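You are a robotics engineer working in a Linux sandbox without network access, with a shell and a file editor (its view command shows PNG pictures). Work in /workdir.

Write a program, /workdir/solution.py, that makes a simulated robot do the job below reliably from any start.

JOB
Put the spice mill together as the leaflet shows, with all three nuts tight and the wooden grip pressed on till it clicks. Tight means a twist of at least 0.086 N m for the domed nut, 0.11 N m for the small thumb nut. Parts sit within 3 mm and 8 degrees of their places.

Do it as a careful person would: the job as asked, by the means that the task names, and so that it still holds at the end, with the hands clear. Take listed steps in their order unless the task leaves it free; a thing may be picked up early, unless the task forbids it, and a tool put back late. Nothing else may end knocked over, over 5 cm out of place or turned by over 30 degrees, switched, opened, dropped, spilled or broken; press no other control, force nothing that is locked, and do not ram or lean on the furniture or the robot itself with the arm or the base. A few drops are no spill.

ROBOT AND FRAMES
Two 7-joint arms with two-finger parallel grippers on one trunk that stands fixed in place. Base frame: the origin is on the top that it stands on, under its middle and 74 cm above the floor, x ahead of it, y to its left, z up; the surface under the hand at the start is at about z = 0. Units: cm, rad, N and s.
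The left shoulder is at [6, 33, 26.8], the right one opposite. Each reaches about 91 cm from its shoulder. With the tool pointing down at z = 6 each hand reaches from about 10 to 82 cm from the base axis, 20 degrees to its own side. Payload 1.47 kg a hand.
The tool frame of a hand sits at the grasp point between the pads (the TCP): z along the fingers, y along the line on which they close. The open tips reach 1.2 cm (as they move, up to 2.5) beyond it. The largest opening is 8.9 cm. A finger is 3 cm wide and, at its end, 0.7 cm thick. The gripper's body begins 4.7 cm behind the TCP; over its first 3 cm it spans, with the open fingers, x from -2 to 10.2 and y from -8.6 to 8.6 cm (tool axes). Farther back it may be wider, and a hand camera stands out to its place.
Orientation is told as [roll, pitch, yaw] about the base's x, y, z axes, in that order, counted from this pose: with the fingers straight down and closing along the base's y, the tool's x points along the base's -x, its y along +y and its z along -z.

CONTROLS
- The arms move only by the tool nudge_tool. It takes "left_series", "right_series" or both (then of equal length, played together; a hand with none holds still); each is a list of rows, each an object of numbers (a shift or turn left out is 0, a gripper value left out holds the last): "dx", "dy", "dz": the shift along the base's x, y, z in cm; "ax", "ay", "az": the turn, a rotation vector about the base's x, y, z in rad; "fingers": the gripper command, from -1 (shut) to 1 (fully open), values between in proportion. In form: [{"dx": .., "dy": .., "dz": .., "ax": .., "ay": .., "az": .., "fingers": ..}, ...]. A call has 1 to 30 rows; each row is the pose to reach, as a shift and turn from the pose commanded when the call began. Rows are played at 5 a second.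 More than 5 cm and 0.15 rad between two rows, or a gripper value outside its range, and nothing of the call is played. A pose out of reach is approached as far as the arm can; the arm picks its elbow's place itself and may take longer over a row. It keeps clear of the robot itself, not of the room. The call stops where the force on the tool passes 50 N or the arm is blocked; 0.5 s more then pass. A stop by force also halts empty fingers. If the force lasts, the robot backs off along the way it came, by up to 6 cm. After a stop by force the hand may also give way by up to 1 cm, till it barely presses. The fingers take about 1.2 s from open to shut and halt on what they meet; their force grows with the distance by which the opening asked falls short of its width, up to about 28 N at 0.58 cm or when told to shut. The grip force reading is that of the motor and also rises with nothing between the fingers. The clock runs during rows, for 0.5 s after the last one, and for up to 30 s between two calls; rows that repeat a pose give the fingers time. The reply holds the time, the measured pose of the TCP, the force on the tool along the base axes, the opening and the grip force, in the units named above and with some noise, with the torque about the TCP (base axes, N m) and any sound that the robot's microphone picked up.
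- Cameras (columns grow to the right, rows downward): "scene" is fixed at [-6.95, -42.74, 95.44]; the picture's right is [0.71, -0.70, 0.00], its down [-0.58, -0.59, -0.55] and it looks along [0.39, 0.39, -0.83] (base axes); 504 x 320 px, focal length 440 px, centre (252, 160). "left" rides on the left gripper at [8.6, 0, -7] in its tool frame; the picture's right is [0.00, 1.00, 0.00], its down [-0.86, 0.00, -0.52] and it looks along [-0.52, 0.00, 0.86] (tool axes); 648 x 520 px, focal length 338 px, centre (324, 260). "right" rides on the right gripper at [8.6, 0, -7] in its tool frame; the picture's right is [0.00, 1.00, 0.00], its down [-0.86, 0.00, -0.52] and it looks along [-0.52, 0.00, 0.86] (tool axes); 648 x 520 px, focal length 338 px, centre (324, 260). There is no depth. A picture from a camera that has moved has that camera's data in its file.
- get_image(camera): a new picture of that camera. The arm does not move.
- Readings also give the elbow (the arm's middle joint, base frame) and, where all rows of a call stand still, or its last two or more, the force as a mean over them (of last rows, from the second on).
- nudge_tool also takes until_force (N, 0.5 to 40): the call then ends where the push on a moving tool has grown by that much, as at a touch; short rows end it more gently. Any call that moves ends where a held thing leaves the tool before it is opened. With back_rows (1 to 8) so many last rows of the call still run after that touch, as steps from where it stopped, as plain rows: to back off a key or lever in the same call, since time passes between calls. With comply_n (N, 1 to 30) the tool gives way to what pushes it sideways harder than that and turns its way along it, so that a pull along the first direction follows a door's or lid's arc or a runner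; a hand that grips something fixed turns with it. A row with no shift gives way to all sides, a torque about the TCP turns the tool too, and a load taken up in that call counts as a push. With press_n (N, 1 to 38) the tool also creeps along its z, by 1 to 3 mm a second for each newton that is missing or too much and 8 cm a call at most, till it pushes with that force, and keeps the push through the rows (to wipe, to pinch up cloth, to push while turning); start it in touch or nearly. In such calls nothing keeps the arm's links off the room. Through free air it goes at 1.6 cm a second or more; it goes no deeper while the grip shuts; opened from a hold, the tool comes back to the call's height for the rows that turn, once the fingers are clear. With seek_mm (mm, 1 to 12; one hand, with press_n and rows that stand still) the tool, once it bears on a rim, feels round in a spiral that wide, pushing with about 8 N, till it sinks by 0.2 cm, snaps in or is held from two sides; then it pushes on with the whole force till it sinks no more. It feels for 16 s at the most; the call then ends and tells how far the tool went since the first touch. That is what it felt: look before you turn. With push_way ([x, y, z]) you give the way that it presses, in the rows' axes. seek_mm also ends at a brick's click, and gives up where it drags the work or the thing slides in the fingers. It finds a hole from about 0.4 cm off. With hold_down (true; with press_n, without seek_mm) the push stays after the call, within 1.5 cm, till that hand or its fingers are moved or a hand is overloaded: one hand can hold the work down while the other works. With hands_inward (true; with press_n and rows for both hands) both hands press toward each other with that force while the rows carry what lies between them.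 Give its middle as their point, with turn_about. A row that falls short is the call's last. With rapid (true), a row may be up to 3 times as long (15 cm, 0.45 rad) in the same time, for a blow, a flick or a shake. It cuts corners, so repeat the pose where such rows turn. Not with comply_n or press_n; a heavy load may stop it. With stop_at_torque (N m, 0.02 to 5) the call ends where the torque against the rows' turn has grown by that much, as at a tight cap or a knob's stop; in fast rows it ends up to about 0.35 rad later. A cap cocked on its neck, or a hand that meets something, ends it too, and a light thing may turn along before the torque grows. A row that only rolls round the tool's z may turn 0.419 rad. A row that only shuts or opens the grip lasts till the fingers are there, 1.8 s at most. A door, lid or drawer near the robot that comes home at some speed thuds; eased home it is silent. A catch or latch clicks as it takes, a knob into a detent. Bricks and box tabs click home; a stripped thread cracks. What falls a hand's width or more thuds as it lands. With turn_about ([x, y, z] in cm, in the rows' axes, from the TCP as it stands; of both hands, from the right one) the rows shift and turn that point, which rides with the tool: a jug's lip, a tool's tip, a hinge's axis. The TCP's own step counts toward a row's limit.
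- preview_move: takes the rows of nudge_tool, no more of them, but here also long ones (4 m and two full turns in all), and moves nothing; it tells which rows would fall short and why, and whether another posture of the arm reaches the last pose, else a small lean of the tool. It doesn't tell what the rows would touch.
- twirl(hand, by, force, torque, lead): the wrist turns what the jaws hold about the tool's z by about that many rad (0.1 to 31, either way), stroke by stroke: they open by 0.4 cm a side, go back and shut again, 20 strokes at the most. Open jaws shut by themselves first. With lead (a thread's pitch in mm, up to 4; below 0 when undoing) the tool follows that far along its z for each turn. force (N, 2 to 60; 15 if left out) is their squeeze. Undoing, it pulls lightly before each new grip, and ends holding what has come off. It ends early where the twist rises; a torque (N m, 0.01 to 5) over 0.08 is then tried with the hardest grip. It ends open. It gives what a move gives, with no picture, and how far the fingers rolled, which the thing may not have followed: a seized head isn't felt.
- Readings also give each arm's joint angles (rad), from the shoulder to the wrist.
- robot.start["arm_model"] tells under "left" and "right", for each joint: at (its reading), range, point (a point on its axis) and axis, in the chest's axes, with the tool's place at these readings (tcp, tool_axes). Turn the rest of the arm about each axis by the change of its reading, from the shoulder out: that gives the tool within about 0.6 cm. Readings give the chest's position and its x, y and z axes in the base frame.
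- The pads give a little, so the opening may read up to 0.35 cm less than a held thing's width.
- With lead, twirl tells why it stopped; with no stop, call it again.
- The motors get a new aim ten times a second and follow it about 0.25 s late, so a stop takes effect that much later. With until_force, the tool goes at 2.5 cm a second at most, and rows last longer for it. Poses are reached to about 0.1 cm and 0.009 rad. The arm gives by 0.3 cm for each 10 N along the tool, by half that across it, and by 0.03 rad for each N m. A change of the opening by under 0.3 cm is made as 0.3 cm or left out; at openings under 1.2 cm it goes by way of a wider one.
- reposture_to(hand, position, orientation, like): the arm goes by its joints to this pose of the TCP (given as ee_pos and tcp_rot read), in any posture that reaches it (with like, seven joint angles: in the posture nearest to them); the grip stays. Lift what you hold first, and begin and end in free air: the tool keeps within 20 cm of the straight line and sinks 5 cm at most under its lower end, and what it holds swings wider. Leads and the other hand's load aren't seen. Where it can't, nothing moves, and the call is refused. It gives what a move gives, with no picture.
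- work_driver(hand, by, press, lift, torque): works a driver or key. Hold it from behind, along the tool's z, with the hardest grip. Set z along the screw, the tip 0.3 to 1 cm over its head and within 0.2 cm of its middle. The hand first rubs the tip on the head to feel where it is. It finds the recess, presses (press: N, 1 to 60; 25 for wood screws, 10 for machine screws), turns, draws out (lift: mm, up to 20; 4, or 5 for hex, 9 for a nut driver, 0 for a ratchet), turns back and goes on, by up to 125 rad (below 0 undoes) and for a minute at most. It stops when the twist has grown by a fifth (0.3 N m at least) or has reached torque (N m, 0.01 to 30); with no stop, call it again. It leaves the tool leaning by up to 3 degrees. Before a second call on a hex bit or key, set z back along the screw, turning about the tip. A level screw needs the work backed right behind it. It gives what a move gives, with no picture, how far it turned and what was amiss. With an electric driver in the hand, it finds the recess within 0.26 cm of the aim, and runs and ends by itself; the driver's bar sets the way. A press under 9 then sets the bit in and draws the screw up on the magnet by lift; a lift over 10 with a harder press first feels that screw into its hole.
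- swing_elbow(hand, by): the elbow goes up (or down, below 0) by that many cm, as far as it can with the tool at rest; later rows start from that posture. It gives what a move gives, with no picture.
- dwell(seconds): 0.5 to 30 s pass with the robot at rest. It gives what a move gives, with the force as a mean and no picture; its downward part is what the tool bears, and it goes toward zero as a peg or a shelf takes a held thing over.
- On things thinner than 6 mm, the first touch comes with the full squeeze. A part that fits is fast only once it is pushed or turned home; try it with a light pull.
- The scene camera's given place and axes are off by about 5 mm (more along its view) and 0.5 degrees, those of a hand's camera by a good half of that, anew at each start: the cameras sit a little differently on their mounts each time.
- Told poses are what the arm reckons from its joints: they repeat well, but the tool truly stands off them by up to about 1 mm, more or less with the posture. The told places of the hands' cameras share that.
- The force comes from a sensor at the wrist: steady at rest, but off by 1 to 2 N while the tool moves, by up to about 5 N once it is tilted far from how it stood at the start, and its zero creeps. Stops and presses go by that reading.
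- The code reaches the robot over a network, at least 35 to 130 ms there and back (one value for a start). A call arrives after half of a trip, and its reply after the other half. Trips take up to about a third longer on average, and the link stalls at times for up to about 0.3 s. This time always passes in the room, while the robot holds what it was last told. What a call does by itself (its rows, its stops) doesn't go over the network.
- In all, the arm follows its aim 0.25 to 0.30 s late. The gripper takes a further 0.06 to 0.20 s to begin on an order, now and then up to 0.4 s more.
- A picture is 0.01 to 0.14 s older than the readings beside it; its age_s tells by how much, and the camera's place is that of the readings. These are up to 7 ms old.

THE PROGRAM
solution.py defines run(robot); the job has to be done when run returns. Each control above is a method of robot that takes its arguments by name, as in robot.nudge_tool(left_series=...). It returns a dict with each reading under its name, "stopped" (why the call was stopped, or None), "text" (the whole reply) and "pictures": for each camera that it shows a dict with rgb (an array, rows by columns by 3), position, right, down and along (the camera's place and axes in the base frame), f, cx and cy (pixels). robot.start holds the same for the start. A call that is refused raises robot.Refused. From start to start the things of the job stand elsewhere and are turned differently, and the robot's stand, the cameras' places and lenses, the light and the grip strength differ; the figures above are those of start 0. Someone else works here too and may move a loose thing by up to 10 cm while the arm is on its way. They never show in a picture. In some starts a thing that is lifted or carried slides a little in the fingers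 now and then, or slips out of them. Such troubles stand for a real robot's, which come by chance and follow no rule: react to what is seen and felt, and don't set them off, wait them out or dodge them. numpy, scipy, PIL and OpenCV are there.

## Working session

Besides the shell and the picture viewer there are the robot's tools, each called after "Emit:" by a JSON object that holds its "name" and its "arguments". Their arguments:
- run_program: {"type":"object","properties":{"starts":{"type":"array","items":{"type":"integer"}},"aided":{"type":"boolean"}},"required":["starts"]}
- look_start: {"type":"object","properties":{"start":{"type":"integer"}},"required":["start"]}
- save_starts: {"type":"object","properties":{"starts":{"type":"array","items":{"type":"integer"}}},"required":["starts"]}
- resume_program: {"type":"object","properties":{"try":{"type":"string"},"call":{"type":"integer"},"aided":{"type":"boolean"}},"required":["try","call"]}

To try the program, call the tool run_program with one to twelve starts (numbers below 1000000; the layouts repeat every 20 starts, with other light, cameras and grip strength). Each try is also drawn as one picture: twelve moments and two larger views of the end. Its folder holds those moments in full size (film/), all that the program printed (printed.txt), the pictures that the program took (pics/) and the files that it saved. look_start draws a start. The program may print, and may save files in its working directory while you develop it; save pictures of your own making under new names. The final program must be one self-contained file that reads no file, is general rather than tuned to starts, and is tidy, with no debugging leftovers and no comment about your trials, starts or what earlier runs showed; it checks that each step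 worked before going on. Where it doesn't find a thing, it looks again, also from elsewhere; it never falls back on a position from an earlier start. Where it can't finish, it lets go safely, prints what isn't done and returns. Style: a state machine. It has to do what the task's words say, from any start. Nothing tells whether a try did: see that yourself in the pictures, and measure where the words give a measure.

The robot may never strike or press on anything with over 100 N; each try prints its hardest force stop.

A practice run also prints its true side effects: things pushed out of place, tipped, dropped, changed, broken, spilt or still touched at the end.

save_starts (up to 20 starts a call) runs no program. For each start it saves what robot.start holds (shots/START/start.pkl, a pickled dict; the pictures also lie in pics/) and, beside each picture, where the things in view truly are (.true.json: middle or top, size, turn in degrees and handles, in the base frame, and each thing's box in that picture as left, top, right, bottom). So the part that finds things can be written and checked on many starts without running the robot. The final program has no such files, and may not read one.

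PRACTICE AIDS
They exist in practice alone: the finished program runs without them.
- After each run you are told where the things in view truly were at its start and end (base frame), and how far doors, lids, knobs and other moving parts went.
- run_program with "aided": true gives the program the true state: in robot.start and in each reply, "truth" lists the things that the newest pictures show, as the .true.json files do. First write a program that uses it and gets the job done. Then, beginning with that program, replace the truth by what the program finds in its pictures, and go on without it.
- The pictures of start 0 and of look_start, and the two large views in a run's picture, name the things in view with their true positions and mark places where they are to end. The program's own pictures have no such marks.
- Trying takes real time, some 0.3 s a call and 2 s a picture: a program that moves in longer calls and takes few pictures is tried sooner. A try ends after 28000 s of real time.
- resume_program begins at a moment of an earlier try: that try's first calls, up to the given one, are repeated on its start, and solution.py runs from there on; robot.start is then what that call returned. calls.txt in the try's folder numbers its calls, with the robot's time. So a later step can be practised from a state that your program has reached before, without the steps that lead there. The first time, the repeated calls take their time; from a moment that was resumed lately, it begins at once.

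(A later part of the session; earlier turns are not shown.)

View /workdir/m1.png

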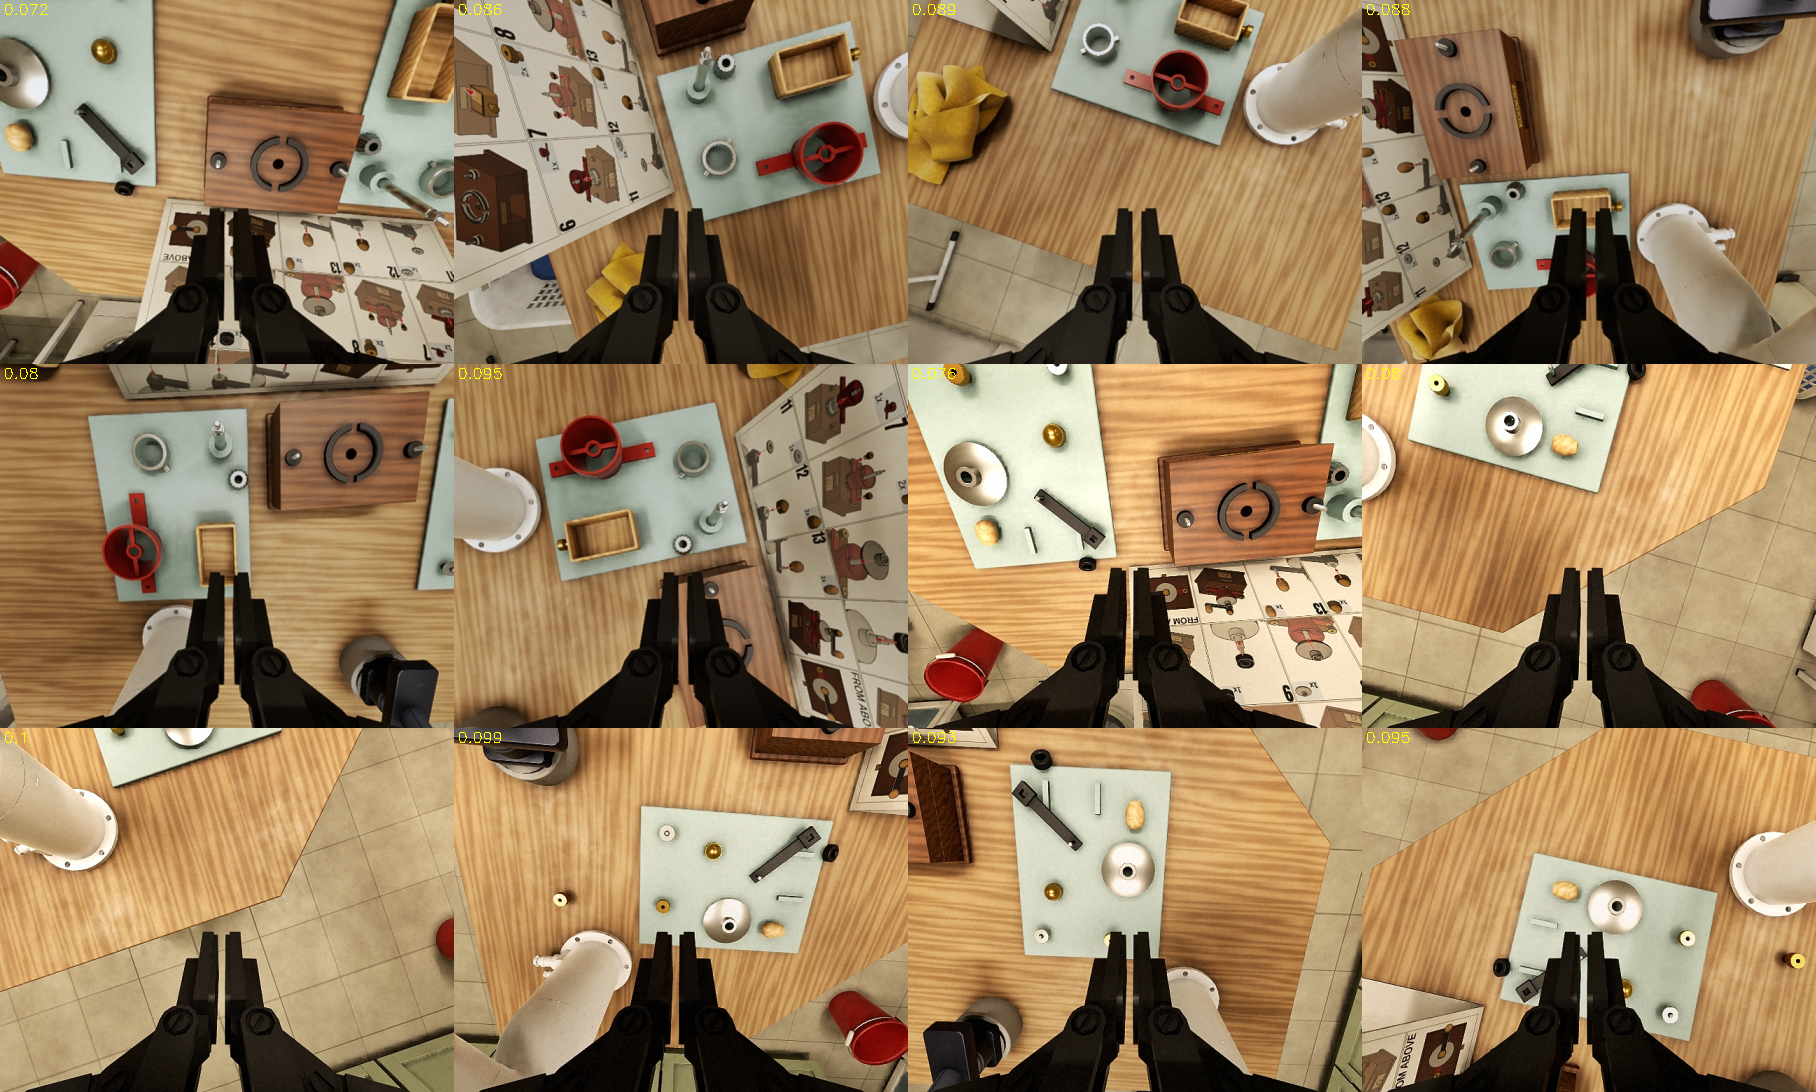

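```bash
cd /workdir; ls; ls dev runs
```

```text
dev
m1.png
m2.png
m3.png
pics
runs
shots
solution.py
start0
dev:
ba0.py
ba1.py
base.py
cover.py
cover2.py
data.py
dims.py
exp.py
kin.py
layouts.py
mont.py
run_a.py
run_b.py
run_c.py
run_d.py
run_e.py
run_lib.py
shape.py

runs:
002_start12
003_start0
004_start0
005_start0
006_start0
007_start8
008_start0
009_start0
010_start0
011_start0
012_start0
013_start0
014_start0
015_start0
016_start0
017_start0
018_start12
018_start13
018_start2
019_start0
019_start1
019_start10
019_start11
019_start14
019_start3
019_start4
019_start5
019_start6
019_start7
019_start8
019_start9
020_start15
020_start16
020_start17
020_start18
020_start19
```

```bash
cd /workdir; cat dev/base.py dev/exp.py dev/run_lib.py dev/data.py
```

```text
import numpy as np, cv2, pickle, json
from scipy.spatial.transform import Rotation as Rot
np.set_printoptions(precision=2,suppress=True,linewidth=200)
R0 = np.diag([-1.0, 1.0, -1.0])
CAM_P = np.array([8.6, 0, -7.0])

def rpy2R(rpy):
    return Rot.from_euler('xyz', rpy).as_matrix() @ R0
def R2rpy(R):
    return Rot.from_matrix(R @ R0.T).as_euler('xyz')
def rv(v):
    return Rot.from_rotvec(v).as_matrix()
def down(yaw=0.0, pitch=0.0, roll=0.0):
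    return rv([0,0,yaw]) @ rv([0,pitch,0]) @ rv([roll,0,0]) @ R0

class Arm:
    def __init__(self, robot, side, st):
        self.robot, self.side, self.st = robot, side, st
        st.setdefault('log', [])
    @property
    def p(self): return np.array(self.st['last'][self.side+'_ee_pos'], float)
    @property
    def R(self): return rpy2R(self.st['last'][self.side+'_tcp_rot'])
    def get(self, k): return np.array(self.st['last'][self.side+'_'+k])
    def rows(self, rows, **kw):
        self.st['n'] = self.st.get('n', 0) + 1
        if self.st['n'] > 400: raise RuntimeError('call budget')
        r = self.robot.nudge_tool(**{self.side+'_series': [{k: float(v) for k, v in row.items()} for row in rows]}, **kw)
        self.st['last'] = r
        return r
    def show(self, tag=''):
        r = self.st['last']
        known = ('clock','left_','right_','chest','left joints','right joints')
        extra = [l for l in r['text'].split('\n') if not l.startswith(known)]
        print(tag, f"t={r['clock']}", self.p, self.get('tcp_rot'), 'F', self.get('ft_force'), 'T', self.get('ft_torque'), 'w', self.get('grip_width'), self.get('gripper_force'), *extra)
    def grip(self, w, hold=0):
        f = -1 if w <= 0 else min(1, w/8.9*2-1)
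        return self.rows([dict(fingers=f)]*(1+hold))
    def move(self, p=None, R=None, fingers=None, step=4.0, hold=0, **kw):
        p = self.p if p is None else np.array(p, float)
        R = self.R if R is None else R
        for _ in range(3):
            d = p - self.p
            w = Rot.from_matrix(R @ self.R.T).as_rotvec()
            n = max(1, int(np.ceil(max(np.linalg.norm(d)/step, np.linalg.norm(w)/0.14))))
            m = min(n, 30-hold)
            rows = []
            for i in list(range(1, m+1)) + [m]*hold:
                a, b = d*i/n, w*i/n
                row = dict(dx=a[0], dy=a[1], dz=a[2], ax=b[0], ay=b[1], az=b[2])
                if fingers is not None: row['fingers'] = fingers
                rows.append(row)
            r = self.rows(rows, **kw)
            if r['stopped']:
                self.show('STOP')
                return r
            if 'out of reach' in r['text']:
                self.show('SHORT'); raise RuntimeError('fell short')
            if m == n: return r
        raise RuntimeError('move too long')
    def look(self, target, dist, R):
        along = R @ np.array([-0.518, 0, 0.855])
        c = np.array(target) - along*dist
        self.move(c - R @ CAM_P, R, hold=2)
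        return self.pic()
    def pic(self, tag=''):
        r = self.robot.get_image(camera=self.side)
        self.st['log'].append(dict(side=self.side, tag=tag, pic=r['pictures'][self.side], truth=r.get('truth'), last={k: v for k, v in self.st['last'].items() if k not in ('pictures','truth')}))
        return r['pictures'][self.side]
def save(st):
    pickle.dump(st['log'], open('log.pkl', 'wb'))
def tip(w): return np.sqrt(30.25-(w/2-0.9)**2)-2.99
def fing(w): return min(1, w/8.9*2-1)
def skew(a): return np.array([[0,-a[2],a[1]],[a[2],0,-a[0]],[-a[1],a[0],0]])
class Kin:
    def __init__(s, start, side):
        m=start['arm_model'][side]; o=np.array(start['chest position'])
        s.q0=np.array(m['at']); s.lim=np.array(m['range']); s.pt=np.array(m['point'])+o; s.ax=np.array(m['axis']); s.ax/=np.linalg.norm(s.ax,axis=1,keepdims=True)
        s.tcp=np.array(m['tcp'])+o; s.Rt=np.array(m['tool_axes']).T
        s.K=np.array([skew(a) for a in s.ax]); s.K2=s.K@s.K
    def fk(s,q):
        d=q-s.q0
        Rs=np.eye(3)+np.sin(d)[:,None,None]*s.K+(1-np.cos(d))[:,None,None]*s.K2
        R=np.eye(3); t=np.zeros(3); P=[];A=[]
        for i in range(7):
            p=R@s.pt[i]+t; P.append(p); A.append(R@s.ax[i])
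            R=R@Rs[i]; t=p-R@s.pt[i]
        return R@s.tcp+t,R@s.Rt,np.array(P),np.array(A)
    def ik(s,p,R,q,margin=0.05,it=60):
        q=q.copy()
        for _ in range(it):
            t,Rt,P,A=s.fk(q)
            e=np.r_[(p-t)/30,cv2.Rodrigues(R@Rt.T)[0].ravel()]
            if np.abs(e).max()<1e-3: return q
            J=np.r_[np.cross(A,t-P).T/30,A.T]
            for k in range(2):
                dq=J.T@np.linalg.solve(J@J.T+1e-4*np.eye(6),e)
                blk=((q<=s.lim[:,0]+margin)&(dq<0))|((q>=s.lim[:,1]-margin)&(dq>0))
                if not blk.any(): break
                J[:,blk]=0
            q=np.clip(q+dq*min(1,0.4/(np.abs(dq).max()+1e-9)),s.lim[:,0]+margin,s.lim[:,1]-margin)
        return None

def plan(A,p,R):
    k=A.kin; sg=1 if A.side=='right' else -1
    w=p-R[:,2]*22-k.pt[1]; az=np.arctan2(w[1],w[0]); best=None
    for sw in (0,-0.5,0.5):
      for q7 in (-2.4,0,2.4):
        q=k.ik(p,R,np.array([sg*az-0.8*sw,-0.4,sw,2.3,0,1.0,q7]),margin=0.1)
        if q is None: continue
        c=abs(q[2])+0.5*abs(q[4])+3*max(0,abs(q[6])-2.6)+2*max(0,0.5-q[5])+0.05*np.abs(q-A.get('joint angles')).sum()
        if best is None or c<best[0]: best=(c,q)
    return best[1]
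def goto(A,p,R):
    p=np.array(p,float); q=plan(A,p,R); t0=A.st['last']['clock']
    A.st['last']=A.robot.reposture_to(hand=A.side,position=[float(x) for x in p],orientation=[float(x) for x in R2rpy(R)],like=[float(x) for x in q])
    print('goto',q,A.get('joint angles'),A.p-p,round(A.st['last']['clock']-t0,1),A.st['last']['stopped'])
def Z(a): return rv([0,0,np.radians(a)])
def setup(robot):
    st = {'last': robot.start}
    L = Arm(robot, 'left', st); Rr = Arm(robot, 'right', st)
    S0={'chest position':[0.01,0,26.79],'arm_model':AM}
    L.kin=Kin(S0,'left'); Rr.kin=Kin(S0,'right')
    return st,L,Rr
def fine(A,p,R):
    A.move(p,R,hold=2,step=2.5)
    if np.linalg.norm(A.p-p)>0.04: A.move(p,R,hold=2)
def pick(A,Rp,tp,at,w,Rt,extra=1.4):
    """tips' middle at part point `at`; returns part pose in tool"""
    g=tp+Rp@np.array(at)-Rt[:,2]*tip(w)
    goto(A,[g[0],g[1],max(20,g[2]+8)],Rt); A.grip(min(8.9,w+extra))
    A.move(g-Rt[:,2]*3,Rt); fine(A,g,Rt); A.grip(0,1); A.show('pick')
    H=(A.R.T@Rp, A.R.T@(tp-A.p))
    A.move(A.p+[0,0,3],step=1.5); A.pic('held')
    return H
def tool(H,Rp,tp):
    R=Rp@H[0].T
    return tp-R@H[1],R
def truth(A,*names):
    A.pic('chk')
    for t in A.st['log'][-1]['truth']:
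        if any(n in t['name'] for n in names): print('  TRUE',t['name'],t['centre'],t['yaw'],t['tilt'],t['foot_top_z'], {k:v for k,v in t.items() if k not in ('name','centre','size','yaw','tilt','foot_top_z','box')})
AM={'left': {'at': [1.04842, -0.37088, -0.3817, 2.16595, -0.13875, 1.32139, -2.41815], 'range': [[-3.05433, 3.05433], [-2.02458, 2.05949], [-3.05433, 3.05433], [-0.05236, 3.15905], [-3.05433, 3.05433], [-1.65806, 3.10669], [-3.05433, 3.05433]], 'point': [[6.0, 33.0, 0.0], [6.0, 33.0, 0.0], [0.7, 42.2, 27.31], [4.66, 39.24, 29.08], [31.65, 16.79, 28.16], [31.65, 16.79, 28.16], [37.35, 11.73, 18.49]], 'axis': [[0.0, 0.0, -1.0], [0.8666, 0.4989, 0.0], [0.1808, -0.3141, -0.932], [0.6311, 0.7639, -0.135], [-0.726, 0.6429, 0.244], [0.6628, 0.7488, -0.0009], [-0.0016, 0.0026, 1.0]], 'slides': [False, False, False, False, False, False, False], 'tcp': [37.38, 11.69, 3.51], 'tool_axes': [[-1.0, 0.0012, -0.0016], [0.0012, 1.0, -0.0026], [0.0016, -0.0026, -1.0]]}, 'right': {'at': [1.27741, -0.78103, -0.71611, 2.19336, -0.48084, 1.58825, -2.42653], 'range': [[-3.05433, 3.05433], [-2.02458, 2.05949], [-3.05433, 3.05433], [-0.05236, 3.15905], [-3.05433, 3.05433], [-1.65806, 3.10669], [-3.05433, 3.05433]], 'point': [[6.0, -33.0, 0.0], [6.0, -33.0, 0.0], [0.04, -52.75, 20.81], [4.15, -51.05, 23.6], [32.27, -31.39, 31.07], [32.27, -31.39, 31.07], [38.01, -26.41, 21.37]], 'axis': [[0.0, 0.0, 1.0], [-0.9573, 0.2891, 0.0], [-0.2036, -0.674, 0.7102], [-0.5874, 0.6644, 0.4622], [0.7551, 0.6554, 0.0174], [-0.6555, 0.7552, -0.0003], [0.0001, -0.0003, -1.0]], 'slides': [False, False, False, False, False, False, False], 'tcp': [38.01, -26.41, 6.39], 'tool_axes': [[-1.0, 0.0002, -0.0001], [0.0002, 1.0, -0.0003], [0.0001, -0.0003, -1.0]]}}
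def T(A,name):
    A.pic('chk')
    L=[t for t in A.st['log'][-1]['truth'] if name in t['name']]
    return L
def strokes(A,c,y0,y1,n,torque,w=2.9,pitch=0.1):
    """from the gripping pose at yaw y1: n strokes about centre c"""
    rows=[]; p=A.p; yaw=A.get('tcp_rot')[2]
    yaw=y1+(yaw-y1+np.pi)%(2*np.pi)-np.pi
    m=int(np.ceil(abs(y1-y0)/0.41)); z=c[2]
    def row(a,f,dz=0): rows.append(dict(dx=c[0]-p[0],dy=c[1]-p[1],dz=z-p[2]+dz,az=a-yaw,fingers=f))
    a=yaw
    for k in range(n):
        row(a-0.004,fing(w)); row(a,fing(w))
        mm=int(np.ceil(abs(a-y0)/0.41))
        for i in range(1,mm+1): row(a+(y0-a)*i/mm,fing(w))
        row(y0+0.004,-1); row(y0,-1)
        for i in range(1,m+1):
            z-=pitch*abs(y1-y0)/m/6.283; row(y0+(y1-y0)*i/m,-1)
        a=y1
    r=A.rows(rows,stop_at_torque=torque); c[2]=z
    return r
def screw(A,c,y0,y1,name,per=2,w=2.9):
    for k in range(22):
        r=strokes(A,c,y0,y1,per,0.07,w); A.show('stroke')
        F=A.get('ft_force'); c[:2]+=0.008*F[:2]
        if k%3==0 or r['stopped']: truth(A,name,'box','spindle')
        if r['stopped'] and abs(A.get('ft_torque')[2])>0.05: break
def tighten(A,n=12):
    for k in range(n):
        A.rows([dict(az=-0.03),dict(az=-0.06),dict(az=-0.06),dict(az=-0.06)]); A.show('tight')
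        if abs(A.get('ft_torque')[2])>0.2: break
import pickle,glob,numpy as np
def survey(s):
    f=[f for r in ('018','019','020') for f in glob.glob(f'/workdir/runs/{r}_start{s}/log.pkl')][0]
    log=[e for e in pickle.load(open(f,'rb')) if e['tag']=='survey']
    truth=[]
    for e in log:
        for t in e['truth']:
            if not any(o['name']==t['name'] and np.allclose(o['centre'],t['centre'],atol=0.3) for o in truth): truth.append(t)
    return log,truth
```

```bash
cd /workdir; cat dev/shape.py dev/dims.py dev/ba1.py dev/mont.py
```

```text
import numpy as np, cv2
from scipy.spatial.transform import Rotation as Rot

def rv(v): return cv2.Rodrigues(np.asarray(v, float))[0]
def unit(v):
    v = np.asarray(v, float)
    return v / np.maximum(np.linalg.norm(v, axis=-1, keepdims=True), 1e-12)

class Turned:
    """A solid of revolution: its (r, z) outline runs anticlockwise; its axis is parallel to z or to x."""
    CELL = 0.02
    def __init__(self, outline, at=(0, 0, 0), along_x=False):
        self.o = np.array(outline, float)
        self.at = np.array(at, float)
        self.R = rv([0, np.pi/2, 0]) if along_x else np.eye(3)
        d = np.roll(self.o, -1, 0) - self.o
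        self.length = np.linalg.norm(d, axis=1)
        self.normal = unit(np.c_[d[:, 1], -d[:, 0]])
        self.z0 = self.o[:, 1].min() - 2*self.CELL
        size = (self.o.max(0) - [0, self.z0]) / self.CELL + 4
        self.map = np.zeros((int(size[1]), int(size[0])), np.uint8)
        cv2.fillPoly(self.map, [np.round((self.o - [0, self.z0]) / self.CELL * 16).astype(np.int32)], 1, shift=4)
    def inside(self, P):
        P = (P - self.at) @ self.R
        r = np.minimum(np.hypot(P[..., 0], P[..., 1]) / self.CELL + 0.5, self.map.shape[1] - 1).astype(int)
        z = np.clip((P[..., 2] - self.z0) / self.CELL + 0.5, 0, self.map.shape[0] - 1).astype(int)
        return self.map[z, r] > 0
    def edges(self, eye, gap):
        e = (eye - self.at) @ self.R
        rho, phi = np.hypot(e[0], e[1]), np.arctan2(e[1], e[0])
        out = []
        for i, (r, z) in enumerate(self.o):
            n0, n1 = self.normal[i - 1], self.normal[i]
            if r > 0:
                a = phi + np.linspace(0, 2*np.pi, max(8, int(2*np.pi*r/gap)), endpoint=False)
                f0, f1 = (n[0]*(rho*np.cos(a - phi) - r) + n[1]*(e[2] - z) > 0 for n in (n0, n1))
                convex = n0[0]*n1[1] - n0[1]*n1[0] > 0
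                keep = (f0 | f1) if n0 @ n1 < 0.72 else (f0 != f1) & convex
                c, s, m = np.cos(a[keep]), np.sin(a[keep]), unit(n0 + n1)
                out.append(np.c_[r*c, r*s, z + 0*c, -s, c, 0*c, m[0]*c, m[0]*s, m[1] + 0*c, (f0 != f1)[keep]])
            k = (n1[0]*r - n1[1]*(e[2] - z)) / (n1[0]*rho + 1e-9)
            if n1[0] > 0.05 and abs(k) < 1:
                r1, z1 = self.o[(i + 1) % len(self.o)]
                n = max(1, int(round(self.length[i]/gap)))
                t = (np.arange(n) + 0.5) / n
                for a in (phi + np.arccos(k), phi - np.arccos(k)):
                    c, s = np.cos(a), np.sin(a)
                    rest = [-n1[1]*c, -n1[1]*s, n1[0], n1[0]*c, n1[0]*s, n1[1], 1]
                    out.append(np.c_[(r + (r1 - r)*t)*c, (r + (r1 - r)*t)*s, z + (z1 - z)*t, np.tile(rest, (n, 1))])
        E = np.vstack(out)
        return np.c_[E[:, :3] @ self.R.T + self.at, E[:, 3:6] @ self.R.T, E[:, 6:9] @ self.R.T, E[:, 9]]

class Block:
    def __init__(self, xs, ys, zs):
        self.lo, self.hi = np.array([sorted(xs), sorted(ys), sorted(zs)], float).T
    def inside(self, P):
        return ((P > self.lo) & (P < self.hi)).all(-1)
    def edges(self, eye, gap, hollow=False):
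        out = []
        for k in range(3):
            i, j = (k + 1) % 3, (k + 2) % 3
            n = max(1, int(round((self.hi[k] - self.lo[k]) / gap)))
            for si in (-1, 1):
                for sj in (-1, 1):
                    E = np.zeros((n, 10))
                    E[:, k] = self.lo[k] + (self.hi[k] - self.lo[k]) * (np.arange(n) + 0.5) / n
                    E[:, i], E[:, j] = (self.hi if si > 0 else self.lo)[i], (self.hi if sj > 0 else self.lo)[j]
                    fi, fj = si*(eye[i] - E[0, i]) > 0, sj*(eye[j] - E[0, j]) > 0
                    E[:, 3 + k], E[:, 6 + i], E[:, 6 + j], E[:, 9] = 1, si*0.707, sj*0.707, fi != fj
                    if hollow:
                        E[:, 6:9] *= -1
                        E[:, 9] = 0
                    if fi or fj or hollow:
                        out.append(E)
        return np.vstack(out) if out else np.zeros((0, 10))

class Shape:
    def __init__(self, solids, cuts=(), gap=0.25, reach=4.0):
        self.solids, self.cuts, self.gap = solids, cuts, gap
        self.steps = np.cumsum(np.linspace(0.04, reach/16, 30))
    def inside(self, P):
        hit = np.zeros(P.shape[:-1], bool)
        for s in self.solids: hit |= s.inside(P)
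        for s in self.cuts: hit &= ~s.inside(P)
        return hit
    def edges(self, eye):
        E = np.vstack([s.edges(eye, self.gap) for s in self.solids] + [s.edges(eye, self.gap, True) for s in self.cuts])
        P, N = E[:, :3], E[:, 6:9]
        E = E[self.inside(P - 0.06*N) & ~self.inside(P + 0.04*N)]
        P, N = E[:, :3], E[:, 6:9]
        ray = (P + 0.04*N)[:, None] + unit(eye - P)[:, None] * self.steps[:, None]
        return E[~self.inside(ray).any(1)]

class View:
    def __init__(self, pic, cal=np.zeros(6)):
        R = np.array([pic['right'], pic['down'], pic['along']], float).T
        self.eye = np.array(pic['position']) + R @ cal[:3]
        self.R = R @ rv(cal[3:])
        self.f, self.c = pic['f'], np.array([pic['cx'], pic['cy']]) - 0.5
        self.rgb = pic['rgb']
        self.tone = cv2.GaussianBlur(np.sqrt(self.rgb.astype(np.float32) + 6), (0, 0), 0.7)
    def project(self, P):
        Q = (P - self.eye) @ self.R
        return self.f * Q[..., :2] / np.maximum(Q[..., 2:], 0.1) + self.c
    def ray(self, uv):
        a = (np.asarray(uv, float) - self.c) / self.f
        return np.concatenate([a, np.ones(a.shape[:-1] + (1,))], -1) @ self.R.T
    def on_level(self, uv, z):
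        d = self.ray(uv)
        return self.eye + d * (z - self.eye[2]) / d[..., 2:]

def overlay(view, shape, R, t, size=360, margin=1.25, dots=True):
    E = shape.edges((view.eye - t) @ R)
    uv = view.project(E[:, :3] @ R.T + t)
    c = (uv.min(0) + uv.max(0))/2; s = size / ((uv.max(0) - uv.min(0)).max() * margin)
    M = np.array([[-s, 0, size/2 + s*c[0]], [0, -s, size/2 + s*c[1]]])
    im = cv2.warpAffine(view.rgb, M, (size, size), flags=cv2.INTER_CUBIC)[:, :, ::-1].copy()
    if dots:
        for p, e in zip(uv @ M[:, :2].T + M[:, 2], E):
            cv2.circle(im, tuple(np.round(p*16).astype(int)), 16, (0, 255, 0) if e[9] else (255, 0, 255), -1, cv2.LINE_AA, 4)
    return im

def sample(img, uv):
    uv = uv.astype(np.float32)
    return cv2.remap(img, uv[..., 0], uv[..., 1], cv2.INTER_LINEAR, borderMode=cv2.BORDER_REPLICATE)

def outline(shape, view, R, t):
    E = shape.edges((view.eye - t) @ R)
    P = E[:, :3] @ R.T + t
    uv = view.project(P)
    d = view.project(P + 0.01 * E[:, 3:6] @ R.T) - uv
    ok = (uv > 4).all(1) & (uv < np.array(view.rgb.shape[1::-1]) - 5).all(1)
    size = np.linalg.norm(d, axis=1) * np.linalg.norm(P - view.eye, axis=1) / (0.01*view.f)
    ok &= size > 0.25
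    n = unit(d[:, ::-1] * [1, -1])
    n *= np.where(((view.project(P + 0.01 * E[:, 6:9] @ R.T) - uv) * n).sum(1) < 0, -1, 1)[:, None]
    return P[ok], uv[ok], n[ok], E[ok, 9] > 0, np.minimum(size[ok], 1)

def refine(shape, views, R, t, spans=(5, 3, 2, 1.5), stiff=(0.05,)*6):
    R0, t0 = R, t
    for span in spans:
        H, b = np.diag(np.array(stiff, float)**2), np.zeros(6)
        b -= H @ np.r_[t - t0, cv2.Rodrigues(R @ R0.T)[0].ravel()]
        rows = []
        for v in views:
            P, uv, n, rim, size = outline(shape, v, R, t)
            if len(P) < 3: continue
            s = np.arange(-span - 1, span + 1.01, 0.5)
            prof = sample(v.tone, uv[:, None] + n[:, None] * s[:, None])
            g = np.linalg.norm(prof[:, 2:] - prof[:, :-2], axis=2)
            s = s[1:-1]
            peak = (g[:, 1:-1] >= g[:, :-2]) & (g[:, 1:-1] > g[:, 2:])
            merit = peak * np.sqrt(g[:, 1:-1]) * np.exp(-0.5*(s[1:-1]/(0.8*span))**2)
            k = merit.argmax(1) + 1; i = np.arange(len(k))
            g0, g1, g2 = g[i, k-1], g[i, k], g[i, k+1]
            off = s[k] + 0.25*(g0 - g2)/np.minimum(g0 - 2*g1 + g2, -1e-6)
            w = (merit.max(1) > 0) * size * g1**2/(g1**2 + 0.8**2)
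            Q = (P - v.eye) @ v.R
            J = (np.c_[n, -(n*Q[:, :2]).sum(1)/Q[:, 2]] * v.f / Q[:, 2:]) @ v.R.T
            rows.append(np.c_[J, np.cross(P - t, J), np.where(w > 0, off, 0), w])
        if not rows: break
        A = np.vstack(rows); J, r, w0 = A[:, :6], A[:, 6], A[:, 7]
        x = np.zeros(6)
        for c in (1.0, 0.6, 0.35, 0.35):
            w = w0 / (1 + ((r - J @ x)/(c*span))**2)**2
            x = np.linalg.solve(H + (J.T*w) @ J, b + (J.T*w) @ r)
        R, t = rv(x[3:]) @ R, t + x[:3]
    return R, t

def strength(shape, views, R, t):
    out = []
    for v in views:
        P, uv, n, rim, size = outline(shape, v, R, t)
        prof = sample(v.tone, uv[:, None] + n[:, None] * np.array([-0.6, 0.6])[:, None])
        g = np.linalg.norm(prof[:, 1] - prof[:, 0], axis=1)
        out.append((size*g/(g + 3)).sum()/size.sum())
    return np.mean(out)
import sys; sys.path.insert(0,'dev')
from base import *
from shape import *
from mont import *
import glob
def loadpic(f):
    p=json.load(open(f[:-4]+'.json')); p['rgb']=cv2.imread(f)[:,:,::-1].copy(); return p
CAL={'left':np.array([0.085,-0.13,-0.02,-0.0013,0.002,-0.0007]),'right':np.array([0.2,0.22,0.4,0.0017,0.004,0.001])}
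def V5(n):
    f=glob.glob(f'runs/005_start0/pics/{n:03d}_*.png')[0]
    return View(loadpic(f),CAL['left' if 'left' in f else 'right'])
def tube(ri,ro,z0,z1,**k): return Turned([(ri,z0),(ro,z0),(ro,z1),(ri,z1)],**k)
def fitdims(make,d,items,free,rounds=3):
    for it in range(rounds):
        sh=make(**d)
        for x in items: x[1],x[2]=refine(sh,x[0],x[1],x[2],spans=(5,3,2,1.5) if it==0 else (2,1.5))
        for k in free:
            cand=d[k]+np.array([-4,-3,-2,-1,0,1,2,3,4])*(0.05 if it==0 else 0.015)
            sc=[np.mean([strength(make(**{**d,k:c}),x[0],x[1],x[2]) for x in items]) for c in cand]
            d[k]=round(float(cand[np.argmax(sc)]),3)
    print(make.__name__,d,[ (x[2].round(2),x[1][:,2].round(2),round(np.degrees(np.arctan2(x[1][1,0],x[1][0,0])),1)) for x in items])
    return make(**d)
def Z(a): return rv([0,0,np.radians(a)])
if __name__=='__main__':
    ims=[]
    def box(hx,hy,top,ri,ro,hs,slot,rh,sy,rp,hp,ow,o0,o1,pl):
        return Shape([Block((-hx,hx),(-hy,hy),(0,top)),Block((-6.5,6.5),(-8.8,8.8),(0,pl)),tube(ri,ro,top-0.1,top+hs)]+
          [Turned([(0,top-.1),(rp,top-.1),(rp,top+hp),(.3,top+hp),(.3,9.5),(0,9.5)],at=(0,s*sy,0)) for s in (-1,1)],
          [Block((-4,4),(-slot,slot),(top,top+2)),Block((-7,4),(-ow,ow),(o0,o1)),Block((-.01,.01),(-.01,.01),(0,.01))],gap=0.3,reach=16)
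    log=pickle.load(open('runs/006_start0/log.pkl','rb'))
    vs=[V5(n) for n in (3,5,8,12)]+[View(log[i]['pic'],CAL[log[i]['side']]) for i in (1,2,3,9,10,11)]
    it=[[vs,Z(2),np.array([38.5,3.7,0])]]
    d=dict(hx=6,hy=8.3,top=7.2,ri=2.5,ro=3.2,hs=0.7,slot=0.4,rh=0.65,sy=6.8,rp=1.0,hp=0.8,ow=3,o0=1.0,o1=4.4,pl=1.0)
    sh=fitdims(box,d,it,[k for k in d if k!='rh'],4)
    ims=[overlay(v,sh,*it[0][1:],size=640,margin=1.05) for v in (vs[0],vs[1],vs[2],vs[-1])]
    mont(ims,2,'m1.png')
import sys; sys.path.insert(0,'dev')
from base import *
from scipy.optimize import least_squares
np.set_printoptions(precision=4)
log=pickle.load(open('runs/006_start0/log.pkl','rb'))
sift=cv2.SIFT_create(3000,enable_precise_upscale=True,contrastThreshold=0.03)
def feats(p):
    g=cv2.cvtColor(p['rgb'],cv2.COLOR_RGB2GRAY)
    k,d=sift.detectAndCompute(g,None)
    s=[i for i,q in enumerate(k) if q.size<8]
    return np.array([q.pt for q in k])[s],d[s]
def cal(pics,intr,sp=0.05,sr=0.001):
    F=[feats(p) for p in pics]; n=len(pics)
    C=np.array([p['position'] for p in pics]); Rc=np.array([np.array([p['right'],p['down'],p['along']]).T for p in pics])
    f=pics[0]['f']
    bf=cv2.BFMatcher()
    M=[]
    for i in range(len(pics)):
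        for j in range(i+1,len(pics)):
            for m,q in bf.knnMatch(F[i][1],F[j][1],k=2):
                if m.distance<0.6*q.distance: M.append((i,j,*F[i][0][m.queryIdx],*F[j][0][m.trainIdx]))
    M=np.array(M); I=M[:,0].astype(int); J=M[:,1].astype(int)
    def res(x,M,I,J):
        e=x[10:].reshape(n,6)
        Rr=Rc@rv(x[3:6])@rv(e[:,3:]); Cc=C+Rc@x[:3]+e[:,:3]
        def ray(uv,I):
            a=(uv-[324+x[8],260+x[9]])/(f*(1+x[6])); a=a*(1+x[7]*(a**2).sum(1,keepdims=True))
            d=np.einsum('nij,nj->ni',Rr[I],np.c_[a,np.ones(len(a))]); return d/np.linalg.norm(d,axis=1,keepdims=True)
        a,b=ray(M[:,2:4],I),ray(M[:,4:6],J); t=Cc[J]-Cc[I]
        na,nb=np.cross(t,a),np.cross(t,b)
        return f*(na*b).sum(1)/np.sqrt((na**2).sum(1)+(nb**2).sum(1))
    x=np.zeros(10+6*n); x[8:10]=-0.5
    k=np.abs(res(x,M,I,J))<8; M,I,J=M[k],I[k],J[k]
    free=list(range(6))+intr+list(range(10,len(x)))
    def full(z): y=x.copy(); y[free]=z; return y
    for sc in (2,0.7,0.3,0.3):
        w=1/np.sqrt(1+(res(x,M,I,J)/sc)**2)/0.25
        s=least_squares(lambda z:np.r_[w*res(full(z),M,I,J),(full(z)[10:].reshape(n,6)/np.r_[[sp]*3,[sr]*3]).ravel()],x[free]); x=full(s.x)
    r=res(x,M,I,J)
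    cov=np.linalg.inv(s.jac.T@s.jac)
    print(len(M),x[:10],'mad',np.median(np.abs(r))); print('   sd',np.sqrt(np.diag(cov))[:6+len(intr)])
    if not intr: print(x[10:].reshape(n,6))
    return x
for h,sl in (('left',slice(0,8)),('right',slice(8,16))):
    pics=[e['pic'] for e in log[sl]]
    for intr in ([],[6,7,8,9]): cal(pics,intr)
import cv2,numpy as np,sys
def mont(ims,cols,out,labels=None):
    h=max(i.shape[0] for i in ims); w=max(i.shape[1] for i in ims)
    rows=(len(ims)+cols-1)//cols
    M=np.zeros((rows*h,cols*w,3),np.uint8)
    for k,i in enumerate(ims):
        y,x=(k//cols)*h,(k%cols)*w
        M[y:y+i.shape[0],x:x+i.shape[1]]=i
        if labels: cv2.putText(M,str(labels[k]),(x+3,y+14),0,0.5,(0,255,255),1)
    cv2.imwrite(out,M)
```

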